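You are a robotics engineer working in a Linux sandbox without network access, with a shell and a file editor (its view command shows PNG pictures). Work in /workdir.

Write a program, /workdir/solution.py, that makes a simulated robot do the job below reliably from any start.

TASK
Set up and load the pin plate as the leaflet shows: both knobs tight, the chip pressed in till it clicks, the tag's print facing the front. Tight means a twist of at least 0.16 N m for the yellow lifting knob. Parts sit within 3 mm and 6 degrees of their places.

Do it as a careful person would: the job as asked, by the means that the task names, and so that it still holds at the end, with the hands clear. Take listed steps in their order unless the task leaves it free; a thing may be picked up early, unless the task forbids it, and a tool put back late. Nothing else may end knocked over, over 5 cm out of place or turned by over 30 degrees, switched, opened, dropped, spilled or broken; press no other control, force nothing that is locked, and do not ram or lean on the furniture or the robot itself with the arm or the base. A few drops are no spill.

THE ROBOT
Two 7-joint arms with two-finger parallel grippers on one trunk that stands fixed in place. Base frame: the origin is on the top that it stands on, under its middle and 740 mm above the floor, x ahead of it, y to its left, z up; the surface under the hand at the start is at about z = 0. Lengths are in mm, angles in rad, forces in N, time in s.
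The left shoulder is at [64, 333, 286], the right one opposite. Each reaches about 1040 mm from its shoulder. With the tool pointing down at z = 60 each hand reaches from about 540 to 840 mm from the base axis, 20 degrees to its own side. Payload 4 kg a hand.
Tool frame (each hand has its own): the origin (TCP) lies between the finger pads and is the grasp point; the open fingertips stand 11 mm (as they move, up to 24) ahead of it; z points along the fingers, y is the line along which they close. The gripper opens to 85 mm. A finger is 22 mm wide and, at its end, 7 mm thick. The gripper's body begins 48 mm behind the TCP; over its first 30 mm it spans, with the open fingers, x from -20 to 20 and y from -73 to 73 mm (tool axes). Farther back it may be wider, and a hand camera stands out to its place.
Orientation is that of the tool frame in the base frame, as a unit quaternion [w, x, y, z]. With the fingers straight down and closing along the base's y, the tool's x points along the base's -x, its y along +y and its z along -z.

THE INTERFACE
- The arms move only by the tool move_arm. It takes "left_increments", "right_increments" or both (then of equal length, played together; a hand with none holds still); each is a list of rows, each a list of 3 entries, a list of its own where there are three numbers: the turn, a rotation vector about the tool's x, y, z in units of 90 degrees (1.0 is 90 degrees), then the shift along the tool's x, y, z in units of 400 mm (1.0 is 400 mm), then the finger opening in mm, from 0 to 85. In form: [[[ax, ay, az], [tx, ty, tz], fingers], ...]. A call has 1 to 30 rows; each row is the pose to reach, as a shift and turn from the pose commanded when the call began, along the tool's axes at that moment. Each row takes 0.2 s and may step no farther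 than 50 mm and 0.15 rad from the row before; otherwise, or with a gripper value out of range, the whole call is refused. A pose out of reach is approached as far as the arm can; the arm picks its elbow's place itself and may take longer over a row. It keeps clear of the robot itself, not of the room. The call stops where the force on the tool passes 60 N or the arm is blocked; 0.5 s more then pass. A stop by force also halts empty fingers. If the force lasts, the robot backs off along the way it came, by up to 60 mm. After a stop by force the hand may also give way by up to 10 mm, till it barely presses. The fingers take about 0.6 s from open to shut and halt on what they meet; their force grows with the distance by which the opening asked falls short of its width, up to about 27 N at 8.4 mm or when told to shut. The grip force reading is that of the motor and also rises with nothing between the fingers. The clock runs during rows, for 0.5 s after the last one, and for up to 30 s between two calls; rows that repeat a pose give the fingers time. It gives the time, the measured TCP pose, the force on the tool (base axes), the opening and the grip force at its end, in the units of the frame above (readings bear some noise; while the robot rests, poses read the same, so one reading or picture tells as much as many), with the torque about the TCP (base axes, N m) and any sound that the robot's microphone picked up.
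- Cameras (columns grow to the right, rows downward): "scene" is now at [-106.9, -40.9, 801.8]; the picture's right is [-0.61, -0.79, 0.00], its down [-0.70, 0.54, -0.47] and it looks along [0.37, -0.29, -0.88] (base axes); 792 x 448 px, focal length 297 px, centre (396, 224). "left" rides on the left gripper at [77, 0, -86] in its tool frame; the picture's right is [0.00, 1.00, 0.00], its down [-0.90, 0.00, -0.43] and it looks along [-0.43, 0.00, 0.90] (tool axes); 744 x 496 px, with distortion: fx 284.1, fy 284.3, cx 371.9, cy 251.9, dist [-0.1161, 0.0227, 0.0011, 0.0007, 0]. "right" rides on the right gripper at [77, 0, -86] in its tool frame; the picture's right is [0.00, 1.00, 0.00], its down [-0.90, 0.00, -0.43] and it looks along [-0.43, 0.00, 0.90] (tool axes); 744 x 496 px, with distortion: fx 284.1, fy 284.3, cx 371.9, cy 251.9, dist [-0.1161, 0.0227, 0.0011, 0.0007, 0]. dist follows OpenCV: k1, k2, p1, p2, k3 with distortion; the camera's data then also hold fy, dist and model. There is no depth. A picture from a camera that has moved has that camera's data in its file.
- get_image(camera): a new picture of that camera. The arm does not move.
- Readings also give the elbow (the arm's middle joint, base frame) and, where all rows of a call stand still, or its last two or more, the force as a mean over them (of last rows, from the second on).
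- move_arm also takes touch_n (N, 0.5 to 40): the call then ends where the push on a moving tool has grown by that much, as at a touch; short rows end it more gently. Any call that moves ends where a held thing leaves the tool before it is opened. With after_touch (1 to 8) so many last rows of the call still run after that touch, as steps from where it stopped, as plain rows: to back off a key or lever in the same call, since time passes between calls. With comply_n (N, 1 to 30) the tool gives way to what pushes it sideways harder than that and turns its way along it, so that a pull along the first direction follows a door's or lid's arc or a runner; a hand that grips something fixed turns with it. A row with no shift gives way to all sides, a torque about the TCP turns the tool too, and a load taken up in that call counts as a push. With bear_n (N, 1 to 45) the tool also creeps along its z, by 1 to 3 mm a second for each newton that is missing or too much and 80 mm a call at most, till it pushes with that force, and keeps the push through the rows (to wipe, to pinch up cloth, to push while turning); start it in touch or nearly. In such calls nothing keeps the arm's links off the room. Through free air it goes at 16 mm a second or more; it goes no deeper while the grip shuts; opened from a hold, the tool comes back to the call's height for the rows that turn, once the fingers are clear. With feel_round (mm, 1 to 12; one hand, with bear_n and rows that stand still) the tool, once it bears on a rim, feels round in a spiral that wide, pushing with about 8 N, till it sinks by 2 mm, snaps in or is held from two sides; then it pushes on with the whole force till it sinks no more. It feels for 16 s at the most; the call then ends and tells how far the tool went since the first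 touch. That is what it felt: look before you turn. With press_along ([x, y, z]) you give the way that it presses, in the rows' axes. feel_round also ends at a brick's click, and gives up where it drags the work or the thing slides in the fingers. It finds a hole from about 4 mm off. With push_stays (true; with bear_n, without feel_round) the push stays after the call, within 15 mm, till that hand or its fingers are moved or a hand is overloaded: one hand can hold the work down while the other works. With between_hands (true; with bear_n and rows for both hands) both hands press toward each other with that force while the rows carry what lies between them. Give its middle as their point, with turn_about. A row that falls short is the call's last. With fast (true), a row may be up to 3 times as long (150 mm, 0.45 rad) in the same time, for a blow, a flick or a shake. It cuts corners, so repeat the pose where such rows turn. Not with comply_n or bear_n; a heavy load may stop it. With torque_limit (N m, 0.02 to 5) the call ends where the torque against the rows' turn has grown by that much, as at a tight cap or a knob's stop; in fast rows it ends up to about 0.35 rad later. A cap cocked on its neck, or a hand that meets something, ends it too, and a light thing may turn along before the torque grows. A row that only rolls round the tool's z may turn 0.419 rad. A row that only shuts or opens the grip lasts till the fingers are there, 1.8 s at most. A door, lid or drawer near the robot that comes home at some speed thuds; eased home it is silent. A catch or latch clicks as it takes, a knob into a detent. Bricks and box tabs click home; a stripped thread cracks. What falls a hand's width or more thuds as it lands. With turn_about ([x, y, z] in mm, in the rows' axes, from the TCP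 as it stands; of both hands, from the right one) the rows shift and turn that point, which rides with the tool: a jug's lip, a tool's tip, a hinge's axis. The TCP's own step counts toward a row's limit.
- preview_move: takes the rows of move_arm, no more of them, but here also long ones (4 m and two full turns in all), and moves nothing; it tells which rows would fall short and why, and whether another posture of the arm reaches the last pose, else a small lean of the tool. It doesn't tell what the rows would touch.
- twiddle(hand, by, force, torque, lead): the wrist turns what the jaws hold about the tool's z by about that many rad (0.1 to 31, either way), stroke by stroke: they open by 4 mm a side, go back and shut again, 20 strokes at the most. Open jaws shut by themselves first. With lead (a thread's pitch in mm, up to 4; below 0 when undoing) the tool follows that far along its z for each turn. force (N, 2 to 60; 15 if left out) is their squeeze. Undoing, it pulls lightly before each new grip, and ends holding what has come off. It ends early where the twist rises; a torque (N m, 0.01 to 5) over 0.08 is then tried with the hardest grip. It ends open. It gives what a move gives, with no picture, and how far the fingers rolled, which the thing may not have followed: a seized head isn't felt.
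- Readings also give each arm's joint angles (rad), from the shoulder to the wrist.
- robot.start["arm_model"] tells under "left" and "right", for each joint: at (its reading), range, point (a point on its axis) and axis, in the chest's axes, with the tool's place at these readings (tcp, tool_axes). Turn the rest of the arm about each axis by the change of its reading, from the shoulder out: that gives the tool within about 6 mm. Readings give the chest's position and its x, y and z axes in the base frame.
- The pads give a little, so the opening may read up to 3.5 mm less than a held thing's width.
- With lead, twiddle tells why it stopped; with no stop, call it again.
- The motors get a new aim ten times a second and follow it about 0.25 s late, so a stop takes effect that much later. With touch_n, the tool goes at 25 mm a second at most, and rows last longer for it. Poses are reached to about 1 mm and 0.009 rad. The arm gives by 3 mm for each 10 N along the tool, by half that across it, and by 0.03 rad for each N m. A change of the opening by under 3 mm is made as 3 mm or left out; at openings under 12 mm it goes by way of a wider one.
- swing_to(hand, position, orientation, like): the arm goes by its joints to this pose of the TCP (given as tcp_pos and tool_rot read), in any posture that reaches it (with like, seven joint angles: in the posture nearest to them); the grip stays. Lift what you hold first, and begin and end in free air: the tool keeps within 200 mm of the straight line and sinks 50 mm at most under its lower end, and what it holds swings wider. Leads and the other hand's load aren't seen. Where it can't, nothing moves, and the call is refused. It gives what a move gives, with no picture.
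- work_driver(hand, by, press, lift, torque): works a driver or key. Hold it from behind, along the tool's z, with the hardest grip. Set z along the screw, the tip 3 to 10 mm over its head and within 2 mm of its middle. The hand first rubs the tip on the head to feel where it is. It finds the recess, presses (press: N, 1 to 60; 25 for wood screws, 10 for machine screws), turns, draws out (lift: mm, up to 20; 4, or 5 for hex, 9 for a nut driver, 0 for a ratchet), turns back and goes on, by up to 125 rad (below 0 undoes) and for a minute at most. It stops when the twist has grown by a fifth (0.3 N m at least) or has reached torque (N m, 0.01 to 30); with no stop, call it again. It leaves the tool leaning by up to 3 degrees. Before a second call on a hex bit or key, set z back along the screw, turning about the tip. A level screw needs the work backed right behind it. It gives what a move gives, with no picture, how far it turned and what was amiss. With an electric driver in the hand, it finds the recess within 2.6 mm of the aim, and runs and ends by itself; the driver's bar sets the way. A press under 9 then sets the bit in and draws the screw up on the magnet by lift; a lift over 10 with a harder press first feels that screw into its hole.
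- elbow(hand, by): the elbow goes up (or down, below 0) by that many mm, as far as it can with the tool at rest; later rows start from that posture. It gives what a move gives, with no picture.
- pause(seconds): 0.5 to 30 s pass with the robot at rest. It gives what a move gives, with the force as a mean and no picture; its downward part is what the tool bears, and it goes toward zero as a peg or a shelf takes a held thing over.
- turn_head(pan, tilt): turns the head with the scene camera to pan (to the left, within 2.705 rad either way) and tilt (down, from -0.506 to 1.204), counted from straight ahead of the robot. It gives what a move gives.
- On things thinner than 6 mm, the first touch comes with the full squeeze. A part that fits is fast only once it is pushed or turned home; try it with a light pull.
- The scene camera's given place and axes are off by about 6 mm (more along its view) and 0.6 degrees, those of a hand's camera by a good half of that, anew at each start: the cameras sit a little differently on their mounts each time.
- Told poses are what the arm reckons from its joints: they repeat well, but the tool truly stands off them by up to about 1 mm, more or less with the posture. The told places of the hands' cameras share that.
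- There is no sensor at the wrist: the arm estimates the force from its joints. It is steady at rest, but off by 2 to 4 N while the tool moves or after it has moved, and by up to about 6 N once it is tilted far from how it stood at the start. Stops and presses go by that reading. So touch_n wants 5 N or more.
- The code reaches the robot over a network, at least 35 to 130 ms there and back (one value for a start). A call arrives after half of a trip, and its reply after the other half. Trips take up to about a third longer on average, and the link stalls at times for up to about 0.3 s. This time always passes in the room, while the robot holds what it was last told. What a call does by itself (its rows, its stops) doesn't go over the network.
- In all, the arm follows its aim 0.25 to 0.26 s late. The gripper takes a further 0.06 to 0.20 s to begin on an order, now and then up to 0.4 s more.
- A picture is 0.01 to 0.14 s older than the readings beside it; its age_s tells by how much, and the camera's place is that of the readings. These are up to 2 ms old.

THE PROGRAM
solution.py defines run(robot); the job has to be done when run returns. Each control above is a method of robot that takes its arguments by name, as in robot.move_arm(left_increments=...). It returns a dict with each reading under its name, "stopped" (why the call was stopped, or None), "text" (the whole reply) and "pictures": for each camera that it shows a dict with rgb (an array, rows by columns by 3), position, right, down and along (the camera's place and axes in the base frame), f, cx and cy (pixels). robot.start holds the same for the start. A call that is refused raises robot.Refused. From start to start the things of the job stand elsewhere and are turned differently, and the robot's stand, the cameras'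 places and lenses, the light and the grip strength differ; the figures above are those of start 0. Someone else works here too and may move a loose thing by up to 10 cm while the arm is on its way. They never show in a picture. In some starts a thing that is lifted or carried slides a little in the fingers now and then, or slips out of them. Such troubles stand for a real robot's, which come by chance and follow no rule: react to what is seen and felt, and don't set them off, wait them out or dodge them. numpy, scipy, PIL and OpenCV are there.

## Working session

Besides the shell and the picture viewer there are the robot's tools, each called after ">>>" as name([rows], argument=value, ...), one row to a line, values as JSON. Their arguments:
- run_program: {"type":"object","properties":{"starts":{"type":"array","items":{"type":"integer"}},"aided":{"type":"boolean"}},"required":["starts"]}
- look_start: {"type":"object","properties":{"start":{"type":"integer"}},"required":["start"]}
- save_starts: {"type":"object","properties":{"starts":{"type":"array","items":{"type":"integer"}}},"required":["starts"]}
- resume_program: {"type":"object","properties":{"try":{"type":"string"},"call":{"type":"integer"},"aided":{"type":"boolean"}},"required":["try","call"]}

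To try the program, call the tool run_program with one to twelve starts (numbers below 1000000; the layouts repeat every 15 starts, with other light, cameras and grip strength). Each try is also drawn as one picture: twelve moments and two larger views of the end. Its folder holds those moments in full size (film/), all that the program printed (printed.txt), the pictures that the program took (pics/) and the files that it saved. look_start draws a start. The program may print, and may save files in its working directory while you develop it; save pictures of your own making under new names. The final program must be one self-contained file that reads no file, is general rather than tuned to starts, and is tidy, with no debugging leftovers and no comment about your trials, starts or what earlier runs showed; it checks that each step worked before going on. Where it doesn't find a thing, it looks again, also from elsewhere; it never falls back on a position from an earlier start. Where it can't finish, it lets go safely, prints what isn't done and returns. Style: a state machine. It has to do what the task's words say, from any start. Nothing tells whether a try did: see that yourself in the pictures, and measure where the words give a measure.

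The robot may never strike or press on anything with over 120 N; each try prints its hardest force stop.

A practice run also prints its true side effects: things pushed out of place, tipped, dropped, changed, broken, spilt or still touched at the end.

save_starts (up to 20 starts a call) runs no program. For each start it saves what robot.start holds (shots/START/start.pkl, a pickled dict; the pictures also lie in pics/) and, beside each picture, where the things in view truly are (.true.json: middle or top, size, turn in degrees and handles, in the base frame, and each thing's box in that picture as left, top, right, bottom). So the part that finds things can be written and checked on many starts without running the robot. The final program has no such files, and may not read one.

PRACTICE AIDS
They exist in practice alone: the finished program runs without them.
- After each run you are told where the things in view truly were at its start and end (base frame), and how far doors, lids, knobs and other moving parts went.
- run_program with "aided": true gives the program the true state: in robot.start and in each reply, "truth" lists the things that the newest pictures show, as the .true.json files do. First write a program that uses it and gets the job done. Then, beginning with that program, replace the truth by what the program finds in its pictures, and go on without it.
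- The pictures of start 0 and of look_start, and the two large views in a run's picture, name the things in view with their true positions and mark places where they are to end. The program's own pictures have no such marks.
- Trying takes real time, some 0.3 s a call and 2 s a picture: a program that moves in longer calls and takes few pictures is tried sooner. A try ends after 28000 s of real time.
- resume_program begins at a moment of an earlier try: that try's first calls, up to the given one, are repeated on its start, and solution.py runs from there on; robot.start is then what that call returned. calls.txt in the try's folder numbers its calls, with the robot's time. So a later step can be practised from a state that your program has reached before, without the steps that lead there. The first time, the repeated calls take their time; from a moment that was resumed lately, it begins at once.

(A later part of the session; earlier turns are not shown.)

View /workdir/pics/sc0.png

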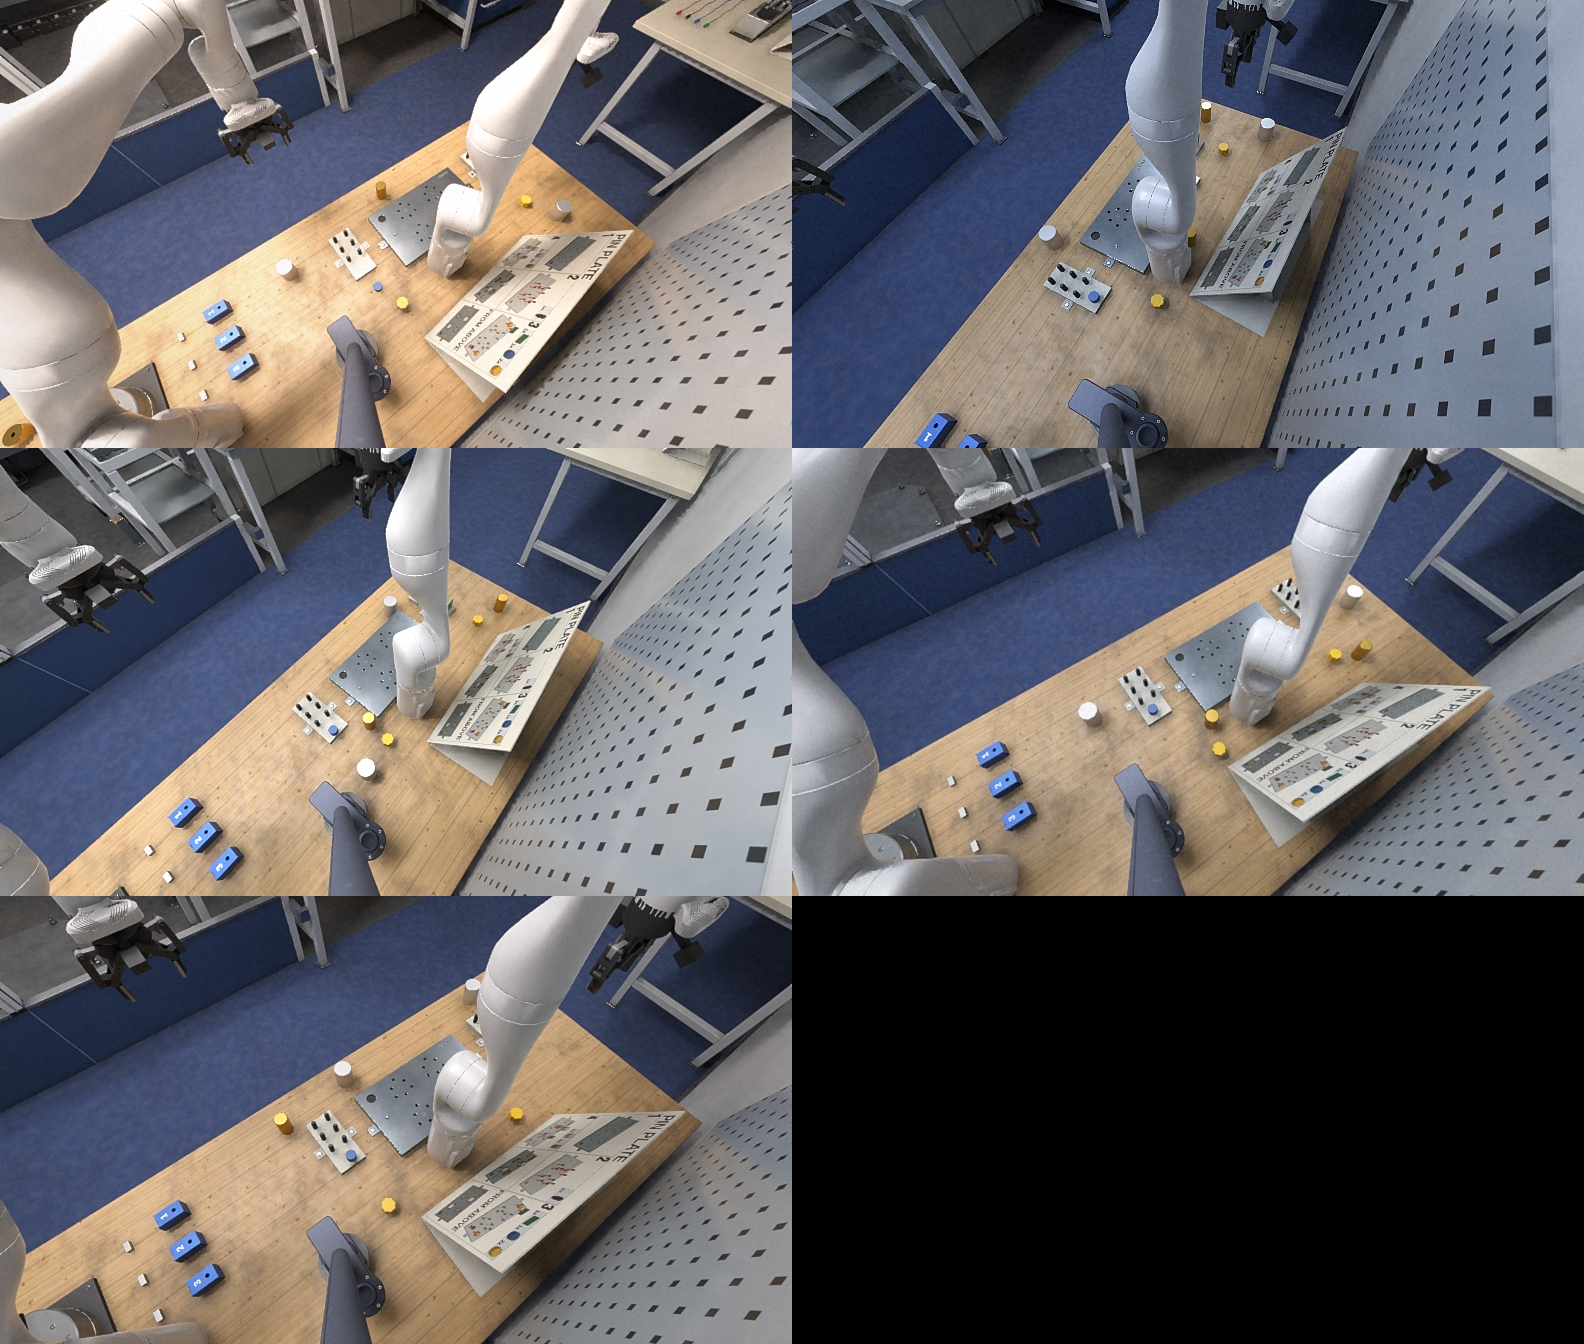

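View /workdir/pics/sc1.png

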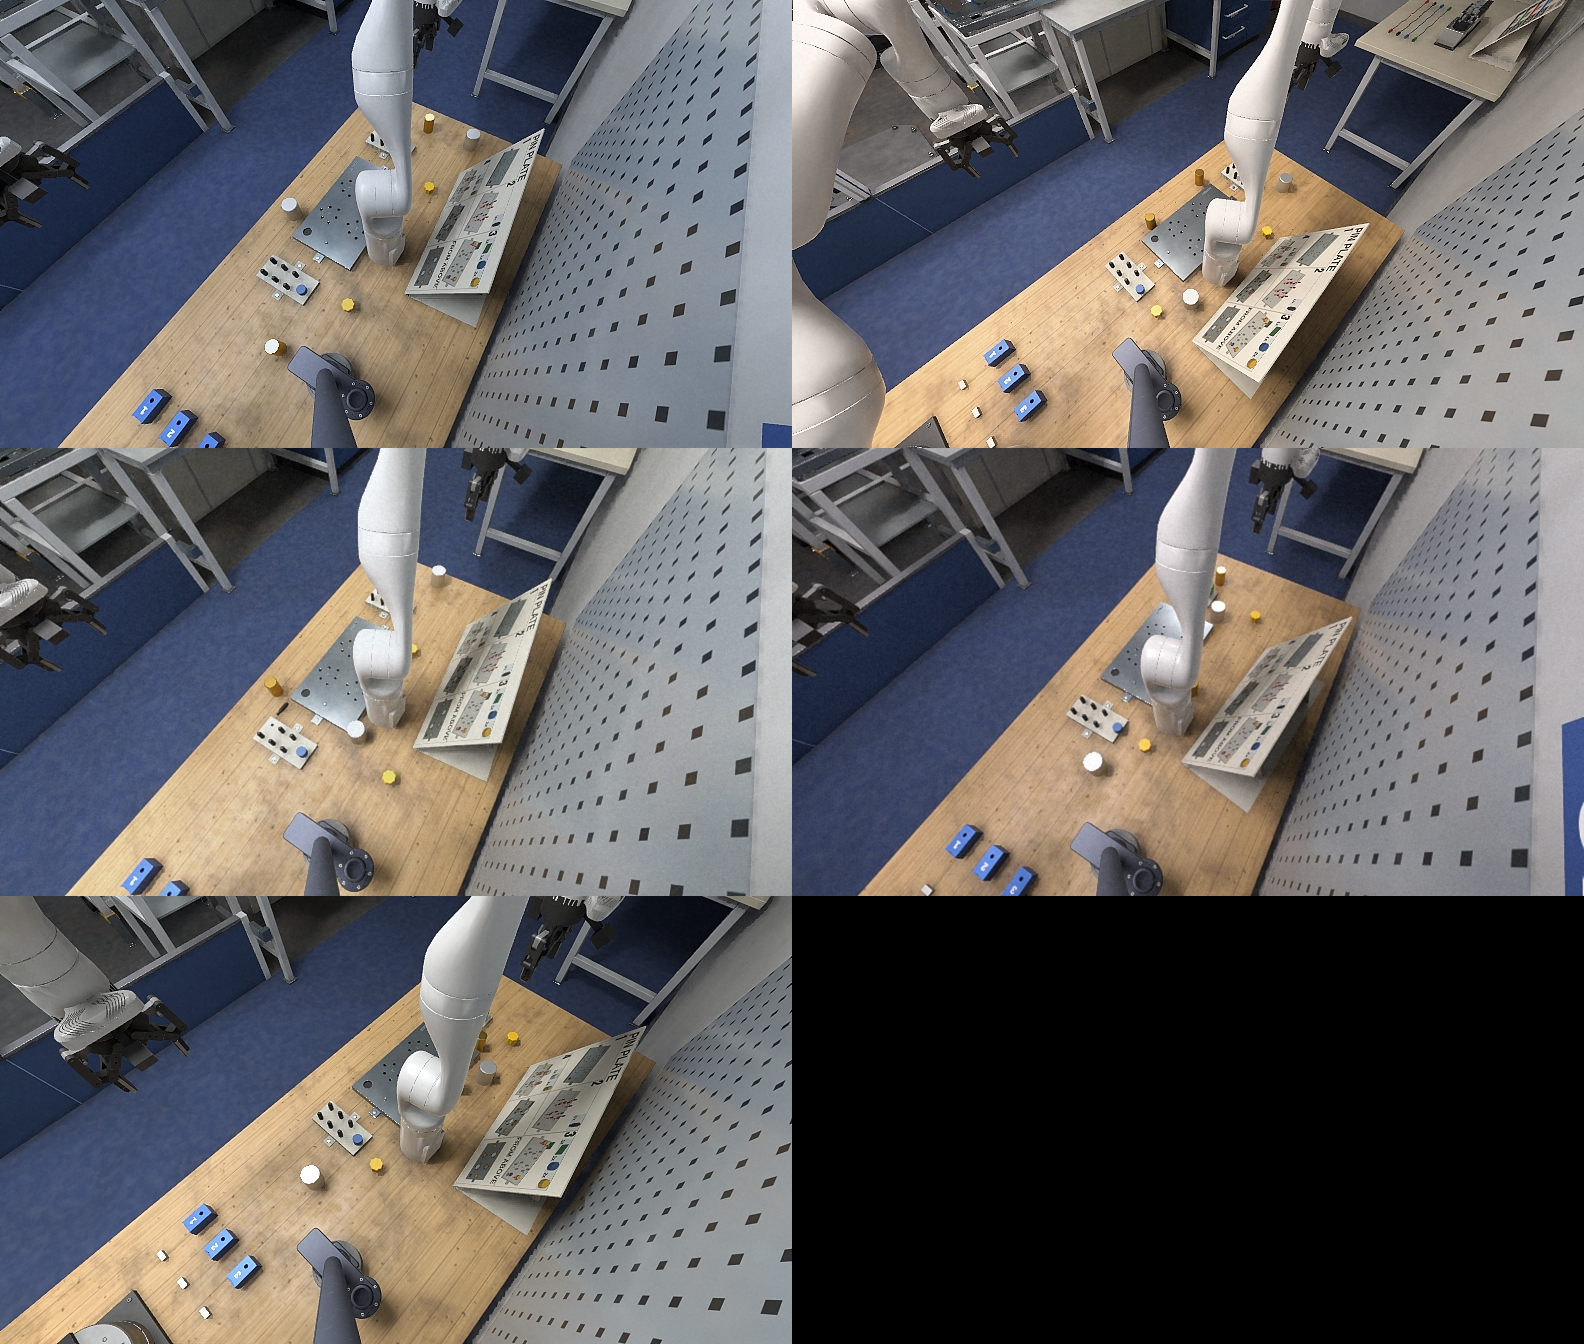

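View /workdir/pics/sc2.png

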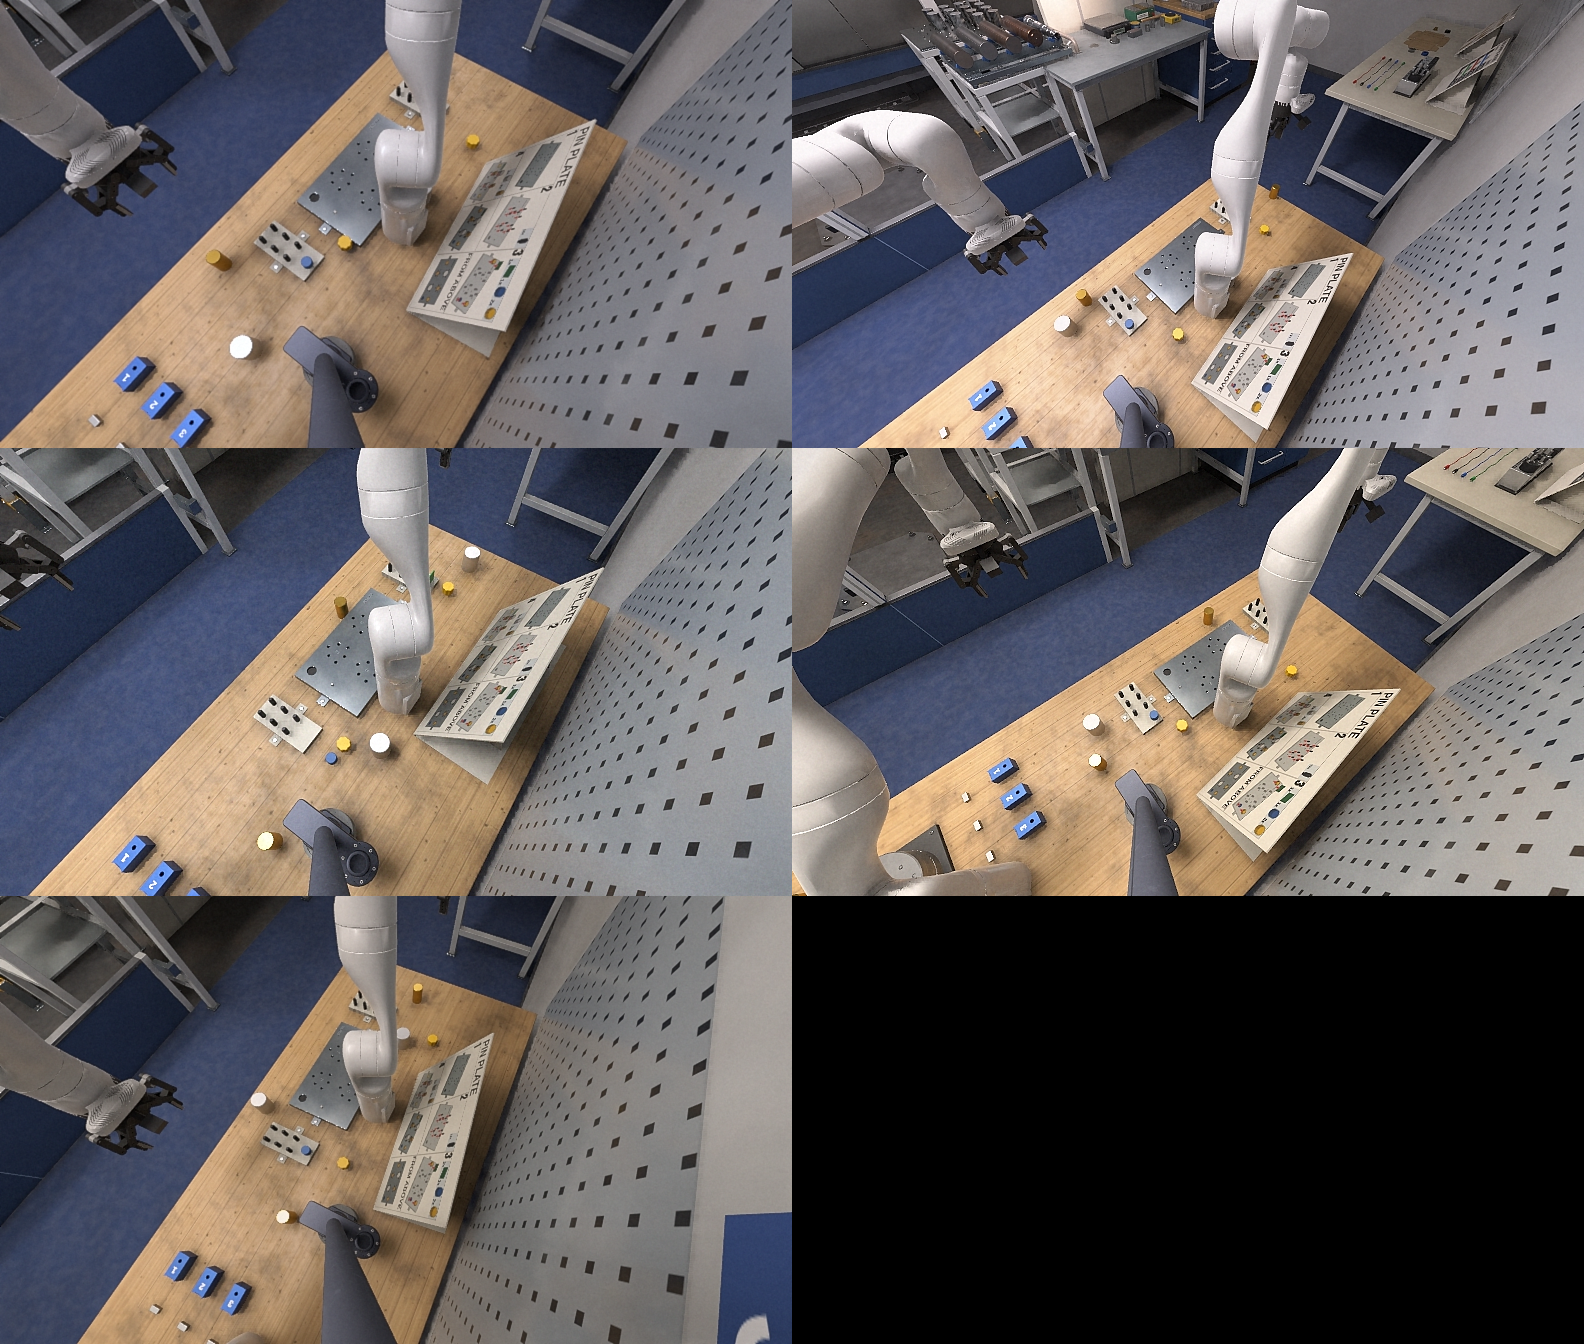

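```bash
cd /workdir; python3 -c "
import json
for s in range(15):
    d=json.load(open(f'shots/{s}/pics/000_scene.true.json'))
    print('---',s)
    pins=[t for t in d['things'] if t['name']=='nest pin']
    print([ (t['centre'],t['tilt']) if t['centre'][2]!=25 else tuple(int(v) for v in t['centre'][:2]) for t in pins])
    for t in d['things']:
        if t['name']!='nest pin': print('  ',t['name'],t['centre'],t['size'],t['yaw'],t['tilt'])
"
python3 -c "
import pickle,numpy as np
from PIL import Image
for g in range(3):
    W=Image.new('RGB',(744*2,340*3))
    for k in range(5):
        s=g*5+k
        d=pickle.load(open(f'shots/{s}/start.pkl','rb'))
        W.paste(Image.fromarray(d['pictures']['right']['rgb'][:340]),((k%2)*744,(k//2)*340))
    W.save(f'pics/r{g}.png')
"
```

```text
--- 0
[(286, -668), (286, -632), (250, -668), (286, -148), (286, -112), (250, -148), (250, -632), (214, -668), (214, -632), (250, -112), (214, -148), (214, -112)]
   brass billet [343.0, -739.0, 30.0] [32.0, 32.0, 60.0] 109.0 0
   aluminium billet [286.0, 40.0, 30.0] [44.0, 44.0, 60.0] -28.0 0
   aluminium billet [-38.0, -703.0, 30.0] [44.0, 44.0, 60.0] 36.0 0
   brass billet [344.0, -316.0, 30.0] [32.0, 32.0, 60.0] 36.0 0
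--- 1
[(286, -718), (286, -682), (250, -718), (286, -198), (286, -162), (250, -198), (250, -682), (214, -718), (214, -682), (250, -162), (214, -198), (214, -162)]
   brass billet [196.0, -832.0, 30.0] [32.0, 32.0, 60.0] 118.0 0
   aluminium billet [357.0, -253.0, 30.0] [44.0, 44.0, 60.0] -47.0 0
   aluminium billet [1.0, -846.0, 30.0] [44.0, 44.0, 60.0] -70.0 0
   brass billet [44.0, -413.0, 30.0] [32.0, 32.0, 60.0] 44.0 0
--- 2
[(286, -668), (286, -632), (250, -668), (286, -148), (286, -112), (250, -148), (250, -632), (214, -668), ([207.0, -594.0, 6.0], 90), (250, -112), (214, -148), (214, -112)]
   brass billet [47.0, -774.0, 30.0] [32.0, 32.0, 60.0] 32.0 0
   aluminium billet [31.0, -107.0, 30.0] [44.0, 44.0, 60.0] 83.0 0
   aluminium billet [317.0, -537.0, 30.0] [44.0, 44.0, 60.0] 56.0 0
   brass billet [110.0, -203.0, 30.0] [32.0, 32.0, 60.0] 72.0 0
--- 3
[(286, -668), (286, -632), (250, -668), (286, -148), (286, -112), (250, -148), (250, -632), (214, -668), (214, -632), (250, -112), (214, -148), (214, -112)]
   brass billet [4.0, -665.0, 30.0] [32.0, 32.0, 60.0] -39.0 0
   aluminium billet [251.0, 5.0, 30.0] [44.0, 44.0, 60.0] 170.0 0
   aluminium billet [142.0, -773.0, 30.0] [44.0, 44.0, 60.0] 99.0 0
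   brass billet [76.0, -226.0, 30.0] [32.0, 32.0, 60.0] -35.0 0
--- 4
[(286, -668), (286, -632), (250, -668), (286, -148), (286, -112), (250, -148), (250, -632), (214, -668), (214, -632), (250, -112), (214, -148), (214, -112)]
   brass billet [279.0, -774.0, 30.0] [32.0, 32.0, 60.0] 66.0 0
   aluminium billet [357.0, -246.0, 30.0] [44.0, 44.0, 60.0] -49.0 0
   aluminium billet [363.0, -687.0, 30.0] [44.0, 44.0, 60.0] -43.0 0
   brass billet [332.0, -57.0, 30.0] [32.0, 32.0, 60.0] -56.0 0
--- 5
[([294.0, -715.0, 6.0], 90), (286, -632), (250, -668), (286, -148), (286, -112), (250, -148), (250, -632), (214, -668), (214, -632), (250, -112), (214, -148), (214, -112)]
   brass billet [157.0, -776.0, 30.0] [32.0, 32.0, 60.0] 41.0 0
   aluminium billet [340.0, -293.0, 30.0] [44.0, 44.0, 60.0] -179.0 0
   aluminium billet [8.0, -784.0, 30.0] [44.0, 44.0, 60.0] 142.0 0
   brass billet [142.0, 13.0, 30.0] [32.0, 32.0, 60.0] 45.0 0
--- 6
[(286, -668), (286, -632), (250, -668), (286, -148), (250, -632), (214, -668), (214, -632), (214, -112)]
   brass billet [334.0, -534.0, 30.0] [32.0, 32.0, 60.0] 38.0 0
   aluminium billet [48.0, -204.0, 30.0] [44.0, 44.0, 60.0] 142.0 0
   aluminium billet [107.0, -724.0, 30.0] [44.0, 44.0, 60.0] -1.0 0
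   brass billet [318.0, -292.0, 30.0] [32.0, 32.0, 60.0] -83.0 0
   green order tag [170.0, -650.0, 27.0] [50.0, 3.0, 48.0] 90.0 0
   yellow lifting knob [33.0, -532.0, 15.0] [30.0, 30.0, 30.0] 96.0 0
   yellow lifting knob [93.0, -118.0, 15.0] [30.0, 30.0, 30.0] -169.0 0
   blue data chip [170.0, -124.0, 26.0] [24.0, 24.0, 20.0] 90.0 0
--- 7
[(286, -668), (250, -668), ([297.0, -197.0, 6.0], 90), (286, -112), (250, -148), (250, -632), (214, -668), (214, -632), (250, -112), (214, -148), (214, -112)]
   brass billet [338.0, -772.0, 30.0] [32.0, 32.0, 60.0] -149.0 0
   aluminium billet [83.0, -237.0, 30.0] [44.0, 44.0, 60.0] 19.0 0
   aluminium billet [146.0, -812.0, 30.0] [44.0, 44.0, 60.0] 19.0 0
   brass billet [344.0, -230.0, 30.0] [32.0, 32.0, 60.0] 98.0 0
   green order tag [170.0, -650.0, 27.0] [50.0, 3.0, 48.0] 90.0 0
--- 8
[(286, -768), (286, -732), (250, -768), (286, -248), (286, -212), (250, -248), (250, -732), (214, -768), (214, -732), (250, -212), (214, -248), (214, -212)]
   brass billet [175.0, -835.0, 30.0] [32.0, 32.0, 60.0] -33.0 0
   aluminium billet [152.0, -130.0, 30.0] [44.0, 44.0, 60.0] -4.0 0
   aluminium billet [113.0, -692.0, 30.0] [44.0, 44.0, 60.0] 136.0 0
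   brass billet [53.0, -424.0, 30.0] [32.0, 32.0, 60.0] -47.0 0
--- 9
[(286, -768), ([273.0, -686.0, 6.0], 90), (250, -768), (286, -248), (286, -212), (250, -248), (250, -732), (214, -768), (214, -732), (250, -212), (214, -248), (214, -212)]
   brass billet [126.0, -668.0, 30.0] [32.0, 32.0, 60.0] -34.0 0
   aluminium billet [179.0, -91.0, 30.0] [44.0, 44.0, 60.0] -88.0 0
   aluminium billet [51.0, -595.0, 30.0] [44.0, 44.0, 60.0] -115.0 0
   brass billet [85.0, -518.0, 30.0] [32.0, 32.0, 60.0] -42.0 0
--- 10
[(286, -668), (286, -632), (250, -668), (286, -148), (286, -112), (250, -148), (250, -632), (214, -668), (214, -632), (250, -112), (214, -148), (214, -112)]
   brass billet [240.0, -770.0, 30.0] [32.0, 32.0, 60.0] 57.0 0
   aluminium billet [152.0, 74.0, 30.0] [44.0, 44.0, 60.0] 45.0 0
   aluminium billet [65.0, -418.0, 30.0] [44.0, 44.0, 60.0] -79.0 0
   brass billet [328.0, -21.0, 30.0] [32.0, 32.0, 60.0] -21.0 0
--- 11
[(286, -668), (286, -632), (250, -668), (286, -148), (286, -112), (250, -148), (250, -632), (214, -668), (214, -632), (250, -112), (214, -148), (214, -112)]
   brass billet [162.0, -847.0, 30.0] [32.0, 32.0, 60.0] 59.0 0
   aluminium billet [298.0, 12.0, 30.0] [44.0, 44.0, 60.0] 159.0 0
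   aluminium billet [61.0, -422.0, 30.0] [44.0, 44.0, 60.0] 180.0 0
   brass billet [332.0, -71.0, 30.0] [32.0, 32.0, 60.0] 14.0 0
--- 12
[(286, -668), (286, -632), (250, -668), (286, -148), (286, -112), (250, -148), (250, -632), (214, -668), (214, -632), (250, -112), (214, -148), (214, -112)]
   brass billet [313.0, -446.0, 30.0] [32.0, 32.0, 60.0] 135.0 0
   aluminium billet [19.0, -201.0, 30.0] [44.0, 44.0, 60.0] 104.0 0
   aluminium billet [112.0, -781.0, 30.0] [44.0, 44.0, 60.0] 96.0 0
   brass billet [90.0, 72.0, 30.0] [32.0, 32.0, 60.0] -115.0 0
--- 13
[(286, -668), (286, -632), (250, -668), (286, -112), (250, -632), (214, -668), (214, -632)]
   brass billet [344.0, -493.0, 30.0] [32.0, 32.0, 60.0] 9.0 0
   aluminium billet [253.0, -5.0, 30.0] [44.0, 44.0, 60.0] -113.0 0
   aluminium billet [257.0, -781.0, 30.0] [44.0, 44.0, 60.0] -120.0 0
   brass billet [160.0, 38.0, 30.0] [32.0, 32.0, 60.0] 20.0 0
   green order tag [170.0, -650.0, 27.0] [50.0, 3.0, 48.0] 90.0 0
   yellow lifting knob [32.0, -558.0, 15.0] [30.0, 30.0, 30.0] 74.0 0
   yellow lifting knob [105.0, -193.0, 15.0] [30.0, 30.0, 30.0] 112.0 0
   blue data chip [175.0, -149.0, 26.0] [24.0, 24.0, 20.0] 129.0 0
--- 14
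[(286, -668), (250, -668), (286, -148), (286, -112), (250, -148), (250, -632), (214, -668), (214, -632), (250, -112), (214, -148), (214, -112)]
   brass billet [113.0, -749.0, 30.0] [32.0, 32.0, 60.0] 77.0 0
   aluminium billet [355.0, -196.0, 30.0] [44.0, 44.0, 60.0] 8.0 0
   aluminium billet [83.0, -565.0, 30.0] [44.0, 44.0, 60.0] 160.0 0
   brass billet [126.0, 37.0, 30.0] [32.0, 32.0, 60.0] 121.0 0
   green order tag [170.0, -650.0, 27.0] [50.0, 3.0, 48.0] 90.0 0
```

View /workdir/pics/r0.png

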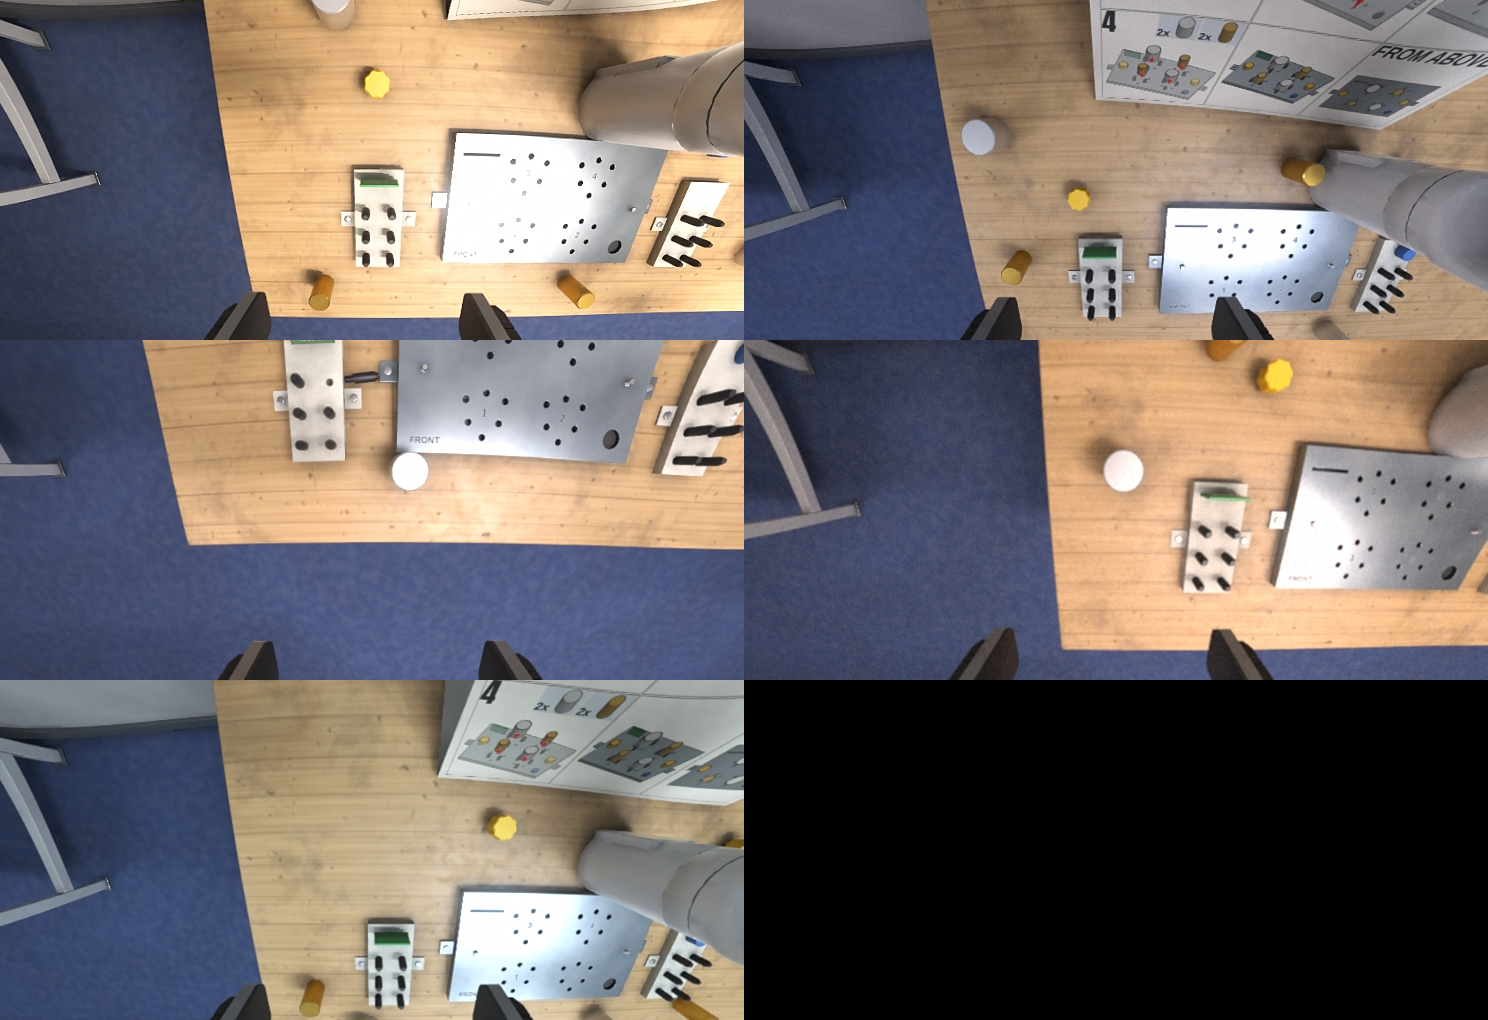

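View /workdir/pics/r1.png

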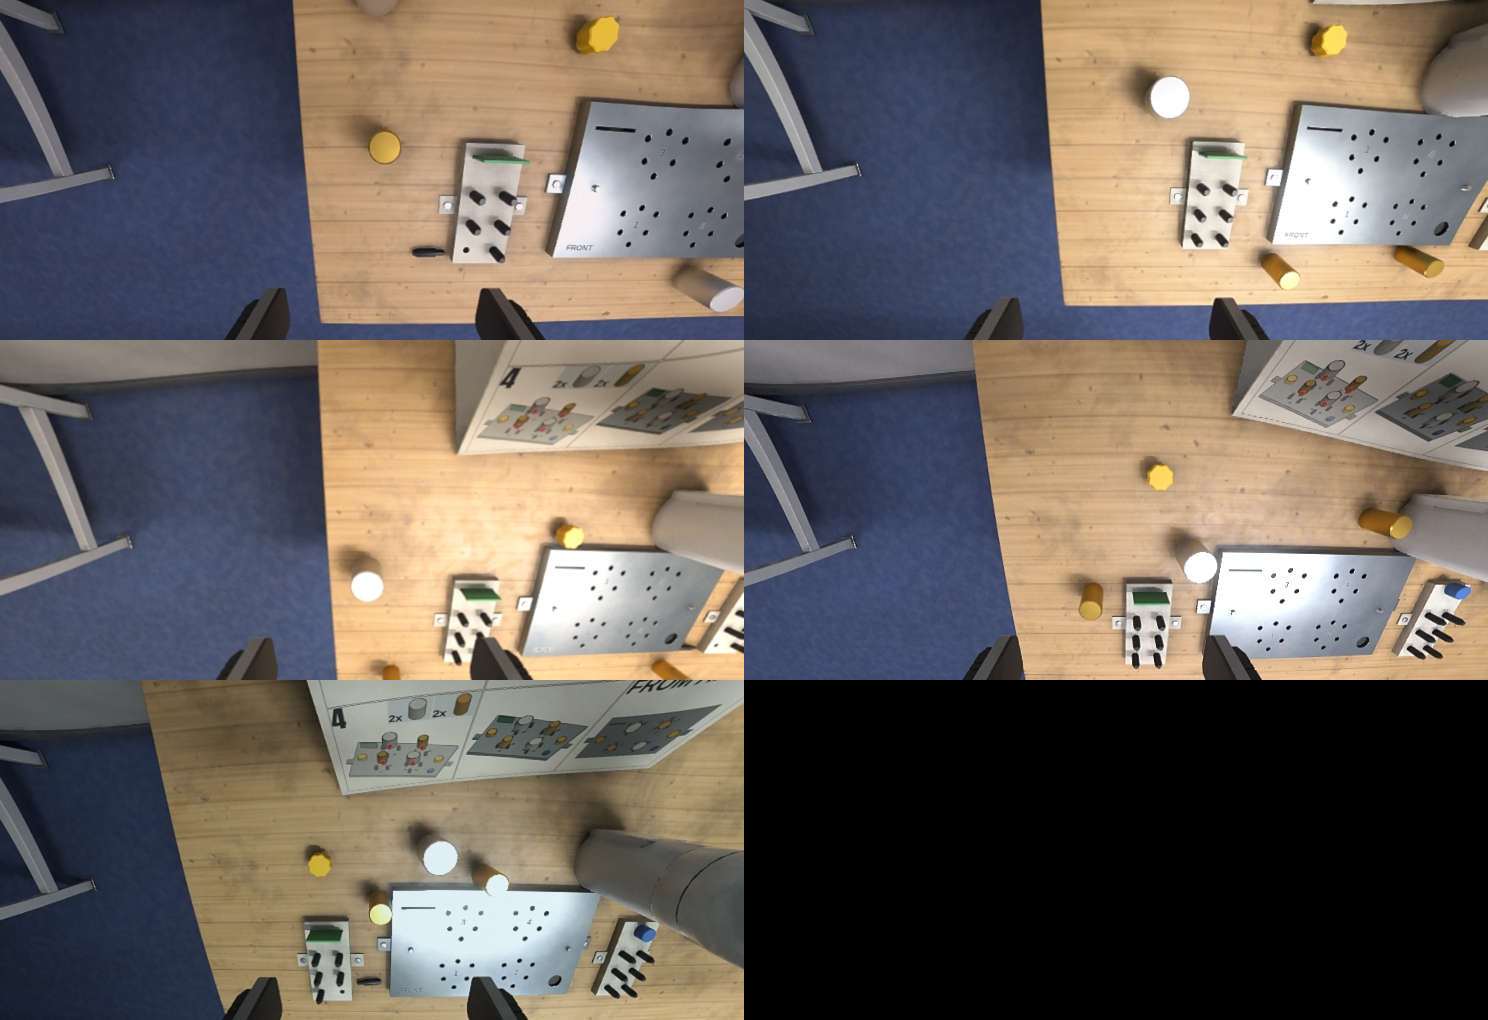

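View /workdir/pics/r2.png

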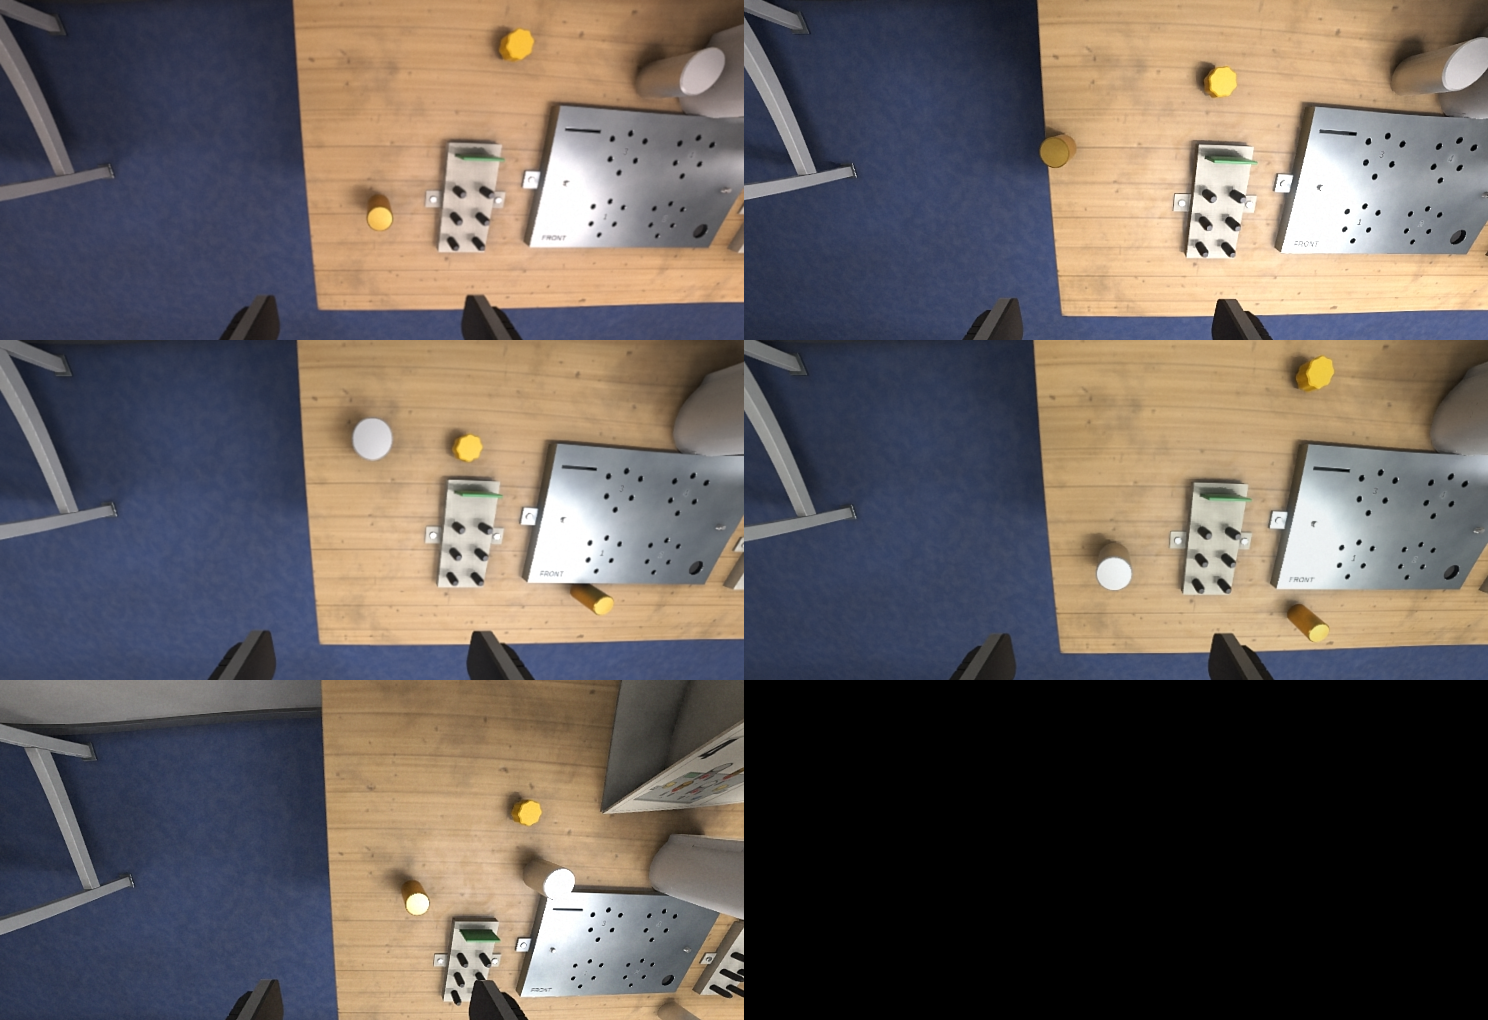

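```bash
mkdir -p /workdir/dev && cd /workdir && cat > dev/base.py <<'EOF'
import numpy as np, pickle, time
from scipy.spatial.transform import Rotation as Rot
np.set_printoptions(precision=2, suppress=True, linewidth=160)
def q2R(q): return Rot.from_quat([q[1],q[2],q[3],q[0]]).as_matrix()
def R2q(R):
    x,y,z,w=Rot.from_matrix(R).as_quat(); return [float(w),float(x),float(y),float(z)]
def rv(v): return Rot.from_rotvec(v).as_matrix()
def logR(R): return Rot.from_matrix(R).as_rotvec()
DOWN=np.diag([-1.,1,-1])
def tool(yaw,tilt=0.):
    # yaw 0: camera on the -x side; tilt>0: the fingers point toward the side away from the camera
    return rv([0,0,np.radians(yaw)])@rv([0,-np.radians(tilt),0])@DOWN
class H:
    def __init__(s,robot):
        s.r=robot; s.last=robot.start; s.cmd={}; s.op={}
        for h in('left','right'):
            s.sync(h); s.op[h]=min(85.,s.last[h+'_opening'])
        s.n=0
    def pose(s,h): return np.array(s.last[h+'_tcp_pos'],float),q2R(s.last[h+'_tool_rot'])
    def sync(s,h): s.cmd[h]=s.pose(h)
    def rows(s,h,p,R,op,step=45,astep=.14,hold=0):
        p0,R0=s.cmd[h]; d=R0.T@(np.array(p,float)-p0); w=logR(R0.T@R)
        n=max(1,int(np.ceil(max(np.linalg.norm(d)/step,np.linalg.norm(w)/astep))))
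        rows=[[list(w*k/n/(np.pi/2)),list(d*k/n/400),float(op)] for k in range(1,n+1)]
        return rows+[rows[-1]]*hold
    def go(s,h,p,R=None,op=None,step=45,hold=0,**kw):
        if R is None: R=s.cmd[h][1]
        if op is not None: s.op[h]=op
        rows=s.rows(h,p,R,s.op[h],step=step,hold=hold)
        t=time.time()
        s.last=s.r.move_arm(**{h+'_increments':rows},**kw)
        pm,Rm=s.pose(h)
        err=np.linalg.norm(pm-p)
        print('go',h,np.array(p),'->',pm,'aerr %.3f'%np.linalg.norm(logR(Rm.T@R)),'q',s.last[h+'_joint angles'],'F',s.last[h+'_contact_force'],'op',s.last[h+'_opening'],s.last['stopped'],'t %.1f'%s.last['clock'],'real %.1f'%(time.time()-t))
        if s.last['stopped'] or err>3: s.sync(h)
        else: s.cmd[h]=(np.array(p,float),R)
        return s.last
    def swing(s,h,p,R,like=None):
        kw={} if like is None else {'like':[float(v) for v in like]}
        s.last=s.r.swing_to(hand=h,position=[float(v) for v in p],orientation=R2q(R),**kw); s.sync(h)
        print('swing',h,np.array(p),'->',s.pose(h)[0],s.last[h+'_joint angles'],s.last['stopped'],'t %.1f'%s.last['clock'])
    def preview(s,h,p,R):
        p0,R0=s.cmd[h]; d=R0.T@(np.array(p,float)-p0); w=logR(R0.T@R)
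        return s.r.preview_move(**{h+'_increments':[[list(w/(np.pi/2)),list(d/400),85.]]})
    def snap(s,cam,name=None):
        t=time.time()
        r=s.r.get_image(camera=cam); s.n+=1
        pic=dict(r['pictures'][cam]); pic['read']={k:v for k,v in r.items() if k not in('pictures','arm_model')}
        pickle.dump(pic,open('%s.pkl'%(name or 'snap%03d'%s.n),'wb'))
        print('snap',cam,s.n,'real %.1f'%(time.time()-t))
        return pic
EOF
cat > dev/e1.py <<'EOF'
def run(robot):
    import os
    print(os.getcwd(), os.listdir('.'), [a for a in dir(robot) if not a.startswith('_')])
    h=H(robot)
    r=h.go('right',[250,-600,250],tool(0))
    print(r['text']); print(r.keys(), r['pictures'].keys())
    for p,R in [([250,-550,60],tool(0)),([250,-480,60],tool(0)),([200,-450,60],tool(0)),([200,-450,60],tool(90,30)),([250,-400,60],tool(180,40)),([250,-400,60],tool(160,25)),([180,-350,60],tool(170,45))]:
        print(p, h.preview('right',p,R)['text'])
    h.snap('right')
    h.go('right',[250,-650,100],tool(0)); h.snap('right')
    h.go('right',[290,-560,120],tool(60,10)); h.snap('right')
    h.go('right',[300,-560,250],tool(150,20)); h.snap('right')
    h.go('right',[150,-600,250],tool(180,45)); h.snap('right')
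    h.go('right',[100,-580,250],tool(180,40)); h.snap('right')
    h.go('right',[150,-700,300],tool(180,0)); 
    h.go('left',[300,-200,200],tool(-90,0)); h.snap('left')
    h.go('left',[230,-300,120],tool(-90,0)); h.snap('left')
    h.go('left',[230,-200,250],tool(-150,30)); h.snap('left')
    h.go('left',[150,-220,250],tool(-160,40)); h.snap('left')
    h.snap('scene')
EOF
cat dev/base.py dev/e1.py > solution.py
```

```text
(no output)
```

>>> run_program(starts=[0], aided=true)

```text
start 0: the program ran to its end; ended at 23 s after 29 calls; force stops 0; side effects: none; picture: runs/002_start0/film.png
truly, at the start (base frame, mm): nest pin middle [286.0, -668.0, 25.0], turned 90.0 degrees; nest pin middle [286.0, -632.0, 25.0], turned 90.0 degrees; nest pin middle [250.0, -668.0, 25.0], turned 90.0 degrees; nest pin middle [286.0, -148.0, 25.0], turned 90.0 degrees; nest pin middle [286.0, -112.0, 25.0], turned 90.0 degrees; nest pin middle [250.0, -148.0, 25.0], turned 90.0 degrees; nest pin middle [250.0, -632.0, 25.0], turned 90.0 degrees; nest pin middle [214.0, -668.0, 25.0], turned 90.0 degrees; nest pin middle [214.0, -632.0, 25.0], turned 90.0 degrees; nest pin middle [250.0, -112.0, 25.0], turned 90.0 degrees; nest pin middle [214.0, -148.0, 25.0], turned 90.0 degrees; nest pin middle [214.0, -112.0, 25.0], turned 90.0 degrees; brass billet middle [343.0, -739.0, 30.0], turned 109.0 degrees; aluminium billet middle [286.0, 40.0, 30.0], turned -28.0 degrees; aluminium billet middle [-38.0, -703.0, 30.0], turned 36.0 degrees; brass billet middle [344.0, -316.0, 30.0], turned 36.0 degrees
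truly, at the end (base frame, mm): nest pin middle [286.0, -668.0, 25.0], turned 90.0 degrees; nest pin middle [286.0, -632.0, 25.0], turned 90.0 degrees; nest pin middle [250.0, -668.0, 25.0], turned 90.0 degrees; nest pin middle [286.0, -148.0, 25.0], turned 90.0 degrees; nest pin middle [250.0, -148.0, 25.0], turned 90.0 degrees; nest pin middle [250.0, -632.0, 25.0], turned 90.0 degrees; nest pin middle [214.0, -668.0, 25.0], turned 90.0 degrees; nest pin middle [214.0, -632.0, 25.0], turned 90.0 degrees; nest pin middle [250.0, -112.0, 25.0], turned 90.0 degrees; nest pin middle [214.0, -148.0, 25.0], turned 90.0 degrees; brass billet middle [343.0, -739.0, 30.0], turned 109.0 degrees; aluminium billet middle [286.0, 40.0, 30.0], turned -28.0 degrees; aluminium billet middle [-38.0, -703.0, 30.0], turned 36.0 degrees; brass billet middle [344.0, -316.0, 30.0], turned 36.0 degrees; green order tag middle [170.0, -650.0, 27.0], turned 90.0 degrees; yellow lifting knob middle [50.0, -654.0, 15.0], turned -2.0 degrees
ght joints allow a turn about the tool's z of", 'chest position', 'chest axes', 'head pan, tilt', 'truth', 'pictures']) dict_keys([])
[250, -550, 60] every row is in reach
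[250, -480, 60] every row is in reach
[200, -450, 60] right hand would fall short: row 1 (row 1: joint 4 at its end (1 is at the shoulder); short by 47.0 mm and 0.0 rad; no clear posture reaches the last pose from here; it does with the tool turned by [0.0, 0.262, 0.0] rad about the base axes)
[200, -450, 60] every row is in reach
[250, -400, 60] every row is in reach
[250, -400, 60] every row is in reach
[180, -350, 60] every row is in reach
snap right 1 real 1.0
go right [ 250 -650  100] -> [ 250.2 -649.7  100.3] aerr 0.000 q [-0.934, 0.457, 0.138, 2.054, -0.103, 0.637, -2.0] F [-0.9, -0.2, 0.0] op 85.1 None t 5.1 real 2.0
snap right 2 real 1.2
go right [ 290 -560  120] -> [ 290.3 -559.6  120.3] aerr 0.006 q [-1.147, 0.394, -0.272, 2.117, -0.084, 0.707, -1.138] F [-2.1, -0.8, 0.1] op 85.1 None t 7.5 real 1.8
snap right 3 real 1.0
go right [ 300 -560  250] -> [ 300.5 -559.5  249.9] aerr 0.005 q [-1.121, 0.44, -0.602, 1.635, 0.248, 1.496, -0.065] F [-0.3, 0.6, -0.6] op 85.1 None t 10.7 real 2.2
snap right 4 real 1.4
go right [ 150 -600  250] -> [ 149.6 -600.3  249.5] aerr 0.005 q [-1.155, 0.494, -0.609, 1.836, 0.616, 1.662, 0.309] F [0.6, 0.8, -0.1] op 85.1 None t 12.4 real 1.2
snap right 5 real 0.9
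go right [ 100 -580  250] -> [ 100.4 -579.3  249.7] aerr 0.003 q [-1.323, 0.326, -0.648, 2.011, 0.592, 1.508, 0.407] F [0.0, -0.2, -0.7] op 85.1 None t 13.6 real 0.7
snap right 6 real 0.8
go right [ 150 -700  300] -> [ 150.2 -699.5  299.4] aerr 0.004 q [-1.841, 0.248, -0.642, 1.655, 0.155, 1.293, 1.173] F [-0.9, -0.1, 0.1] op 85.1 None t 15.5 real 1.3
go left [ 300 -200  200] -> [ 301.1 -200.3  200. ] aerr 0.005 q [0.707, 0.983, -1.136, 1.1, 0.86, 1.513, 3.06] F [0.6, 0.3, -0.6] op 85.1 None t 18.5 real 1.9
snap left 7 real 1.0
go left [ 230 -300  120] -> [ 230.7 -300.5  120.6] aerr 0.006 q [1.007, 1.175, -1.028, 0.829, 0.916, 1.487, 3.014] F [0.8, 0.0, -0.7] op 85.1 None t 20.1 real 1.0
snap left 8 real 0.9
go left [ 230 -200  250] -> [ 231.3 -272.   155.7] aerr 0.841 q [0.81, 1.449, -1.922, 1.093, 1.574, 1.798, 3.065] F [-0.3, -0.6, -0.6] op 85.1 None t 22.1 real 1.1
snap left 9 real 0.9
go left [ 150 -220  250] -> [ 230.7 -271.   155.9] aerr 1.064 q [0.803, 1.45, -1.925, 1.105, 1.571, 1.792, 3.06] F [0.1, 0.1, -0.3] op 85.1 None t 23.0 real 0.6
snap left 10 real 1.1
snap scene 11 real 0.6
```

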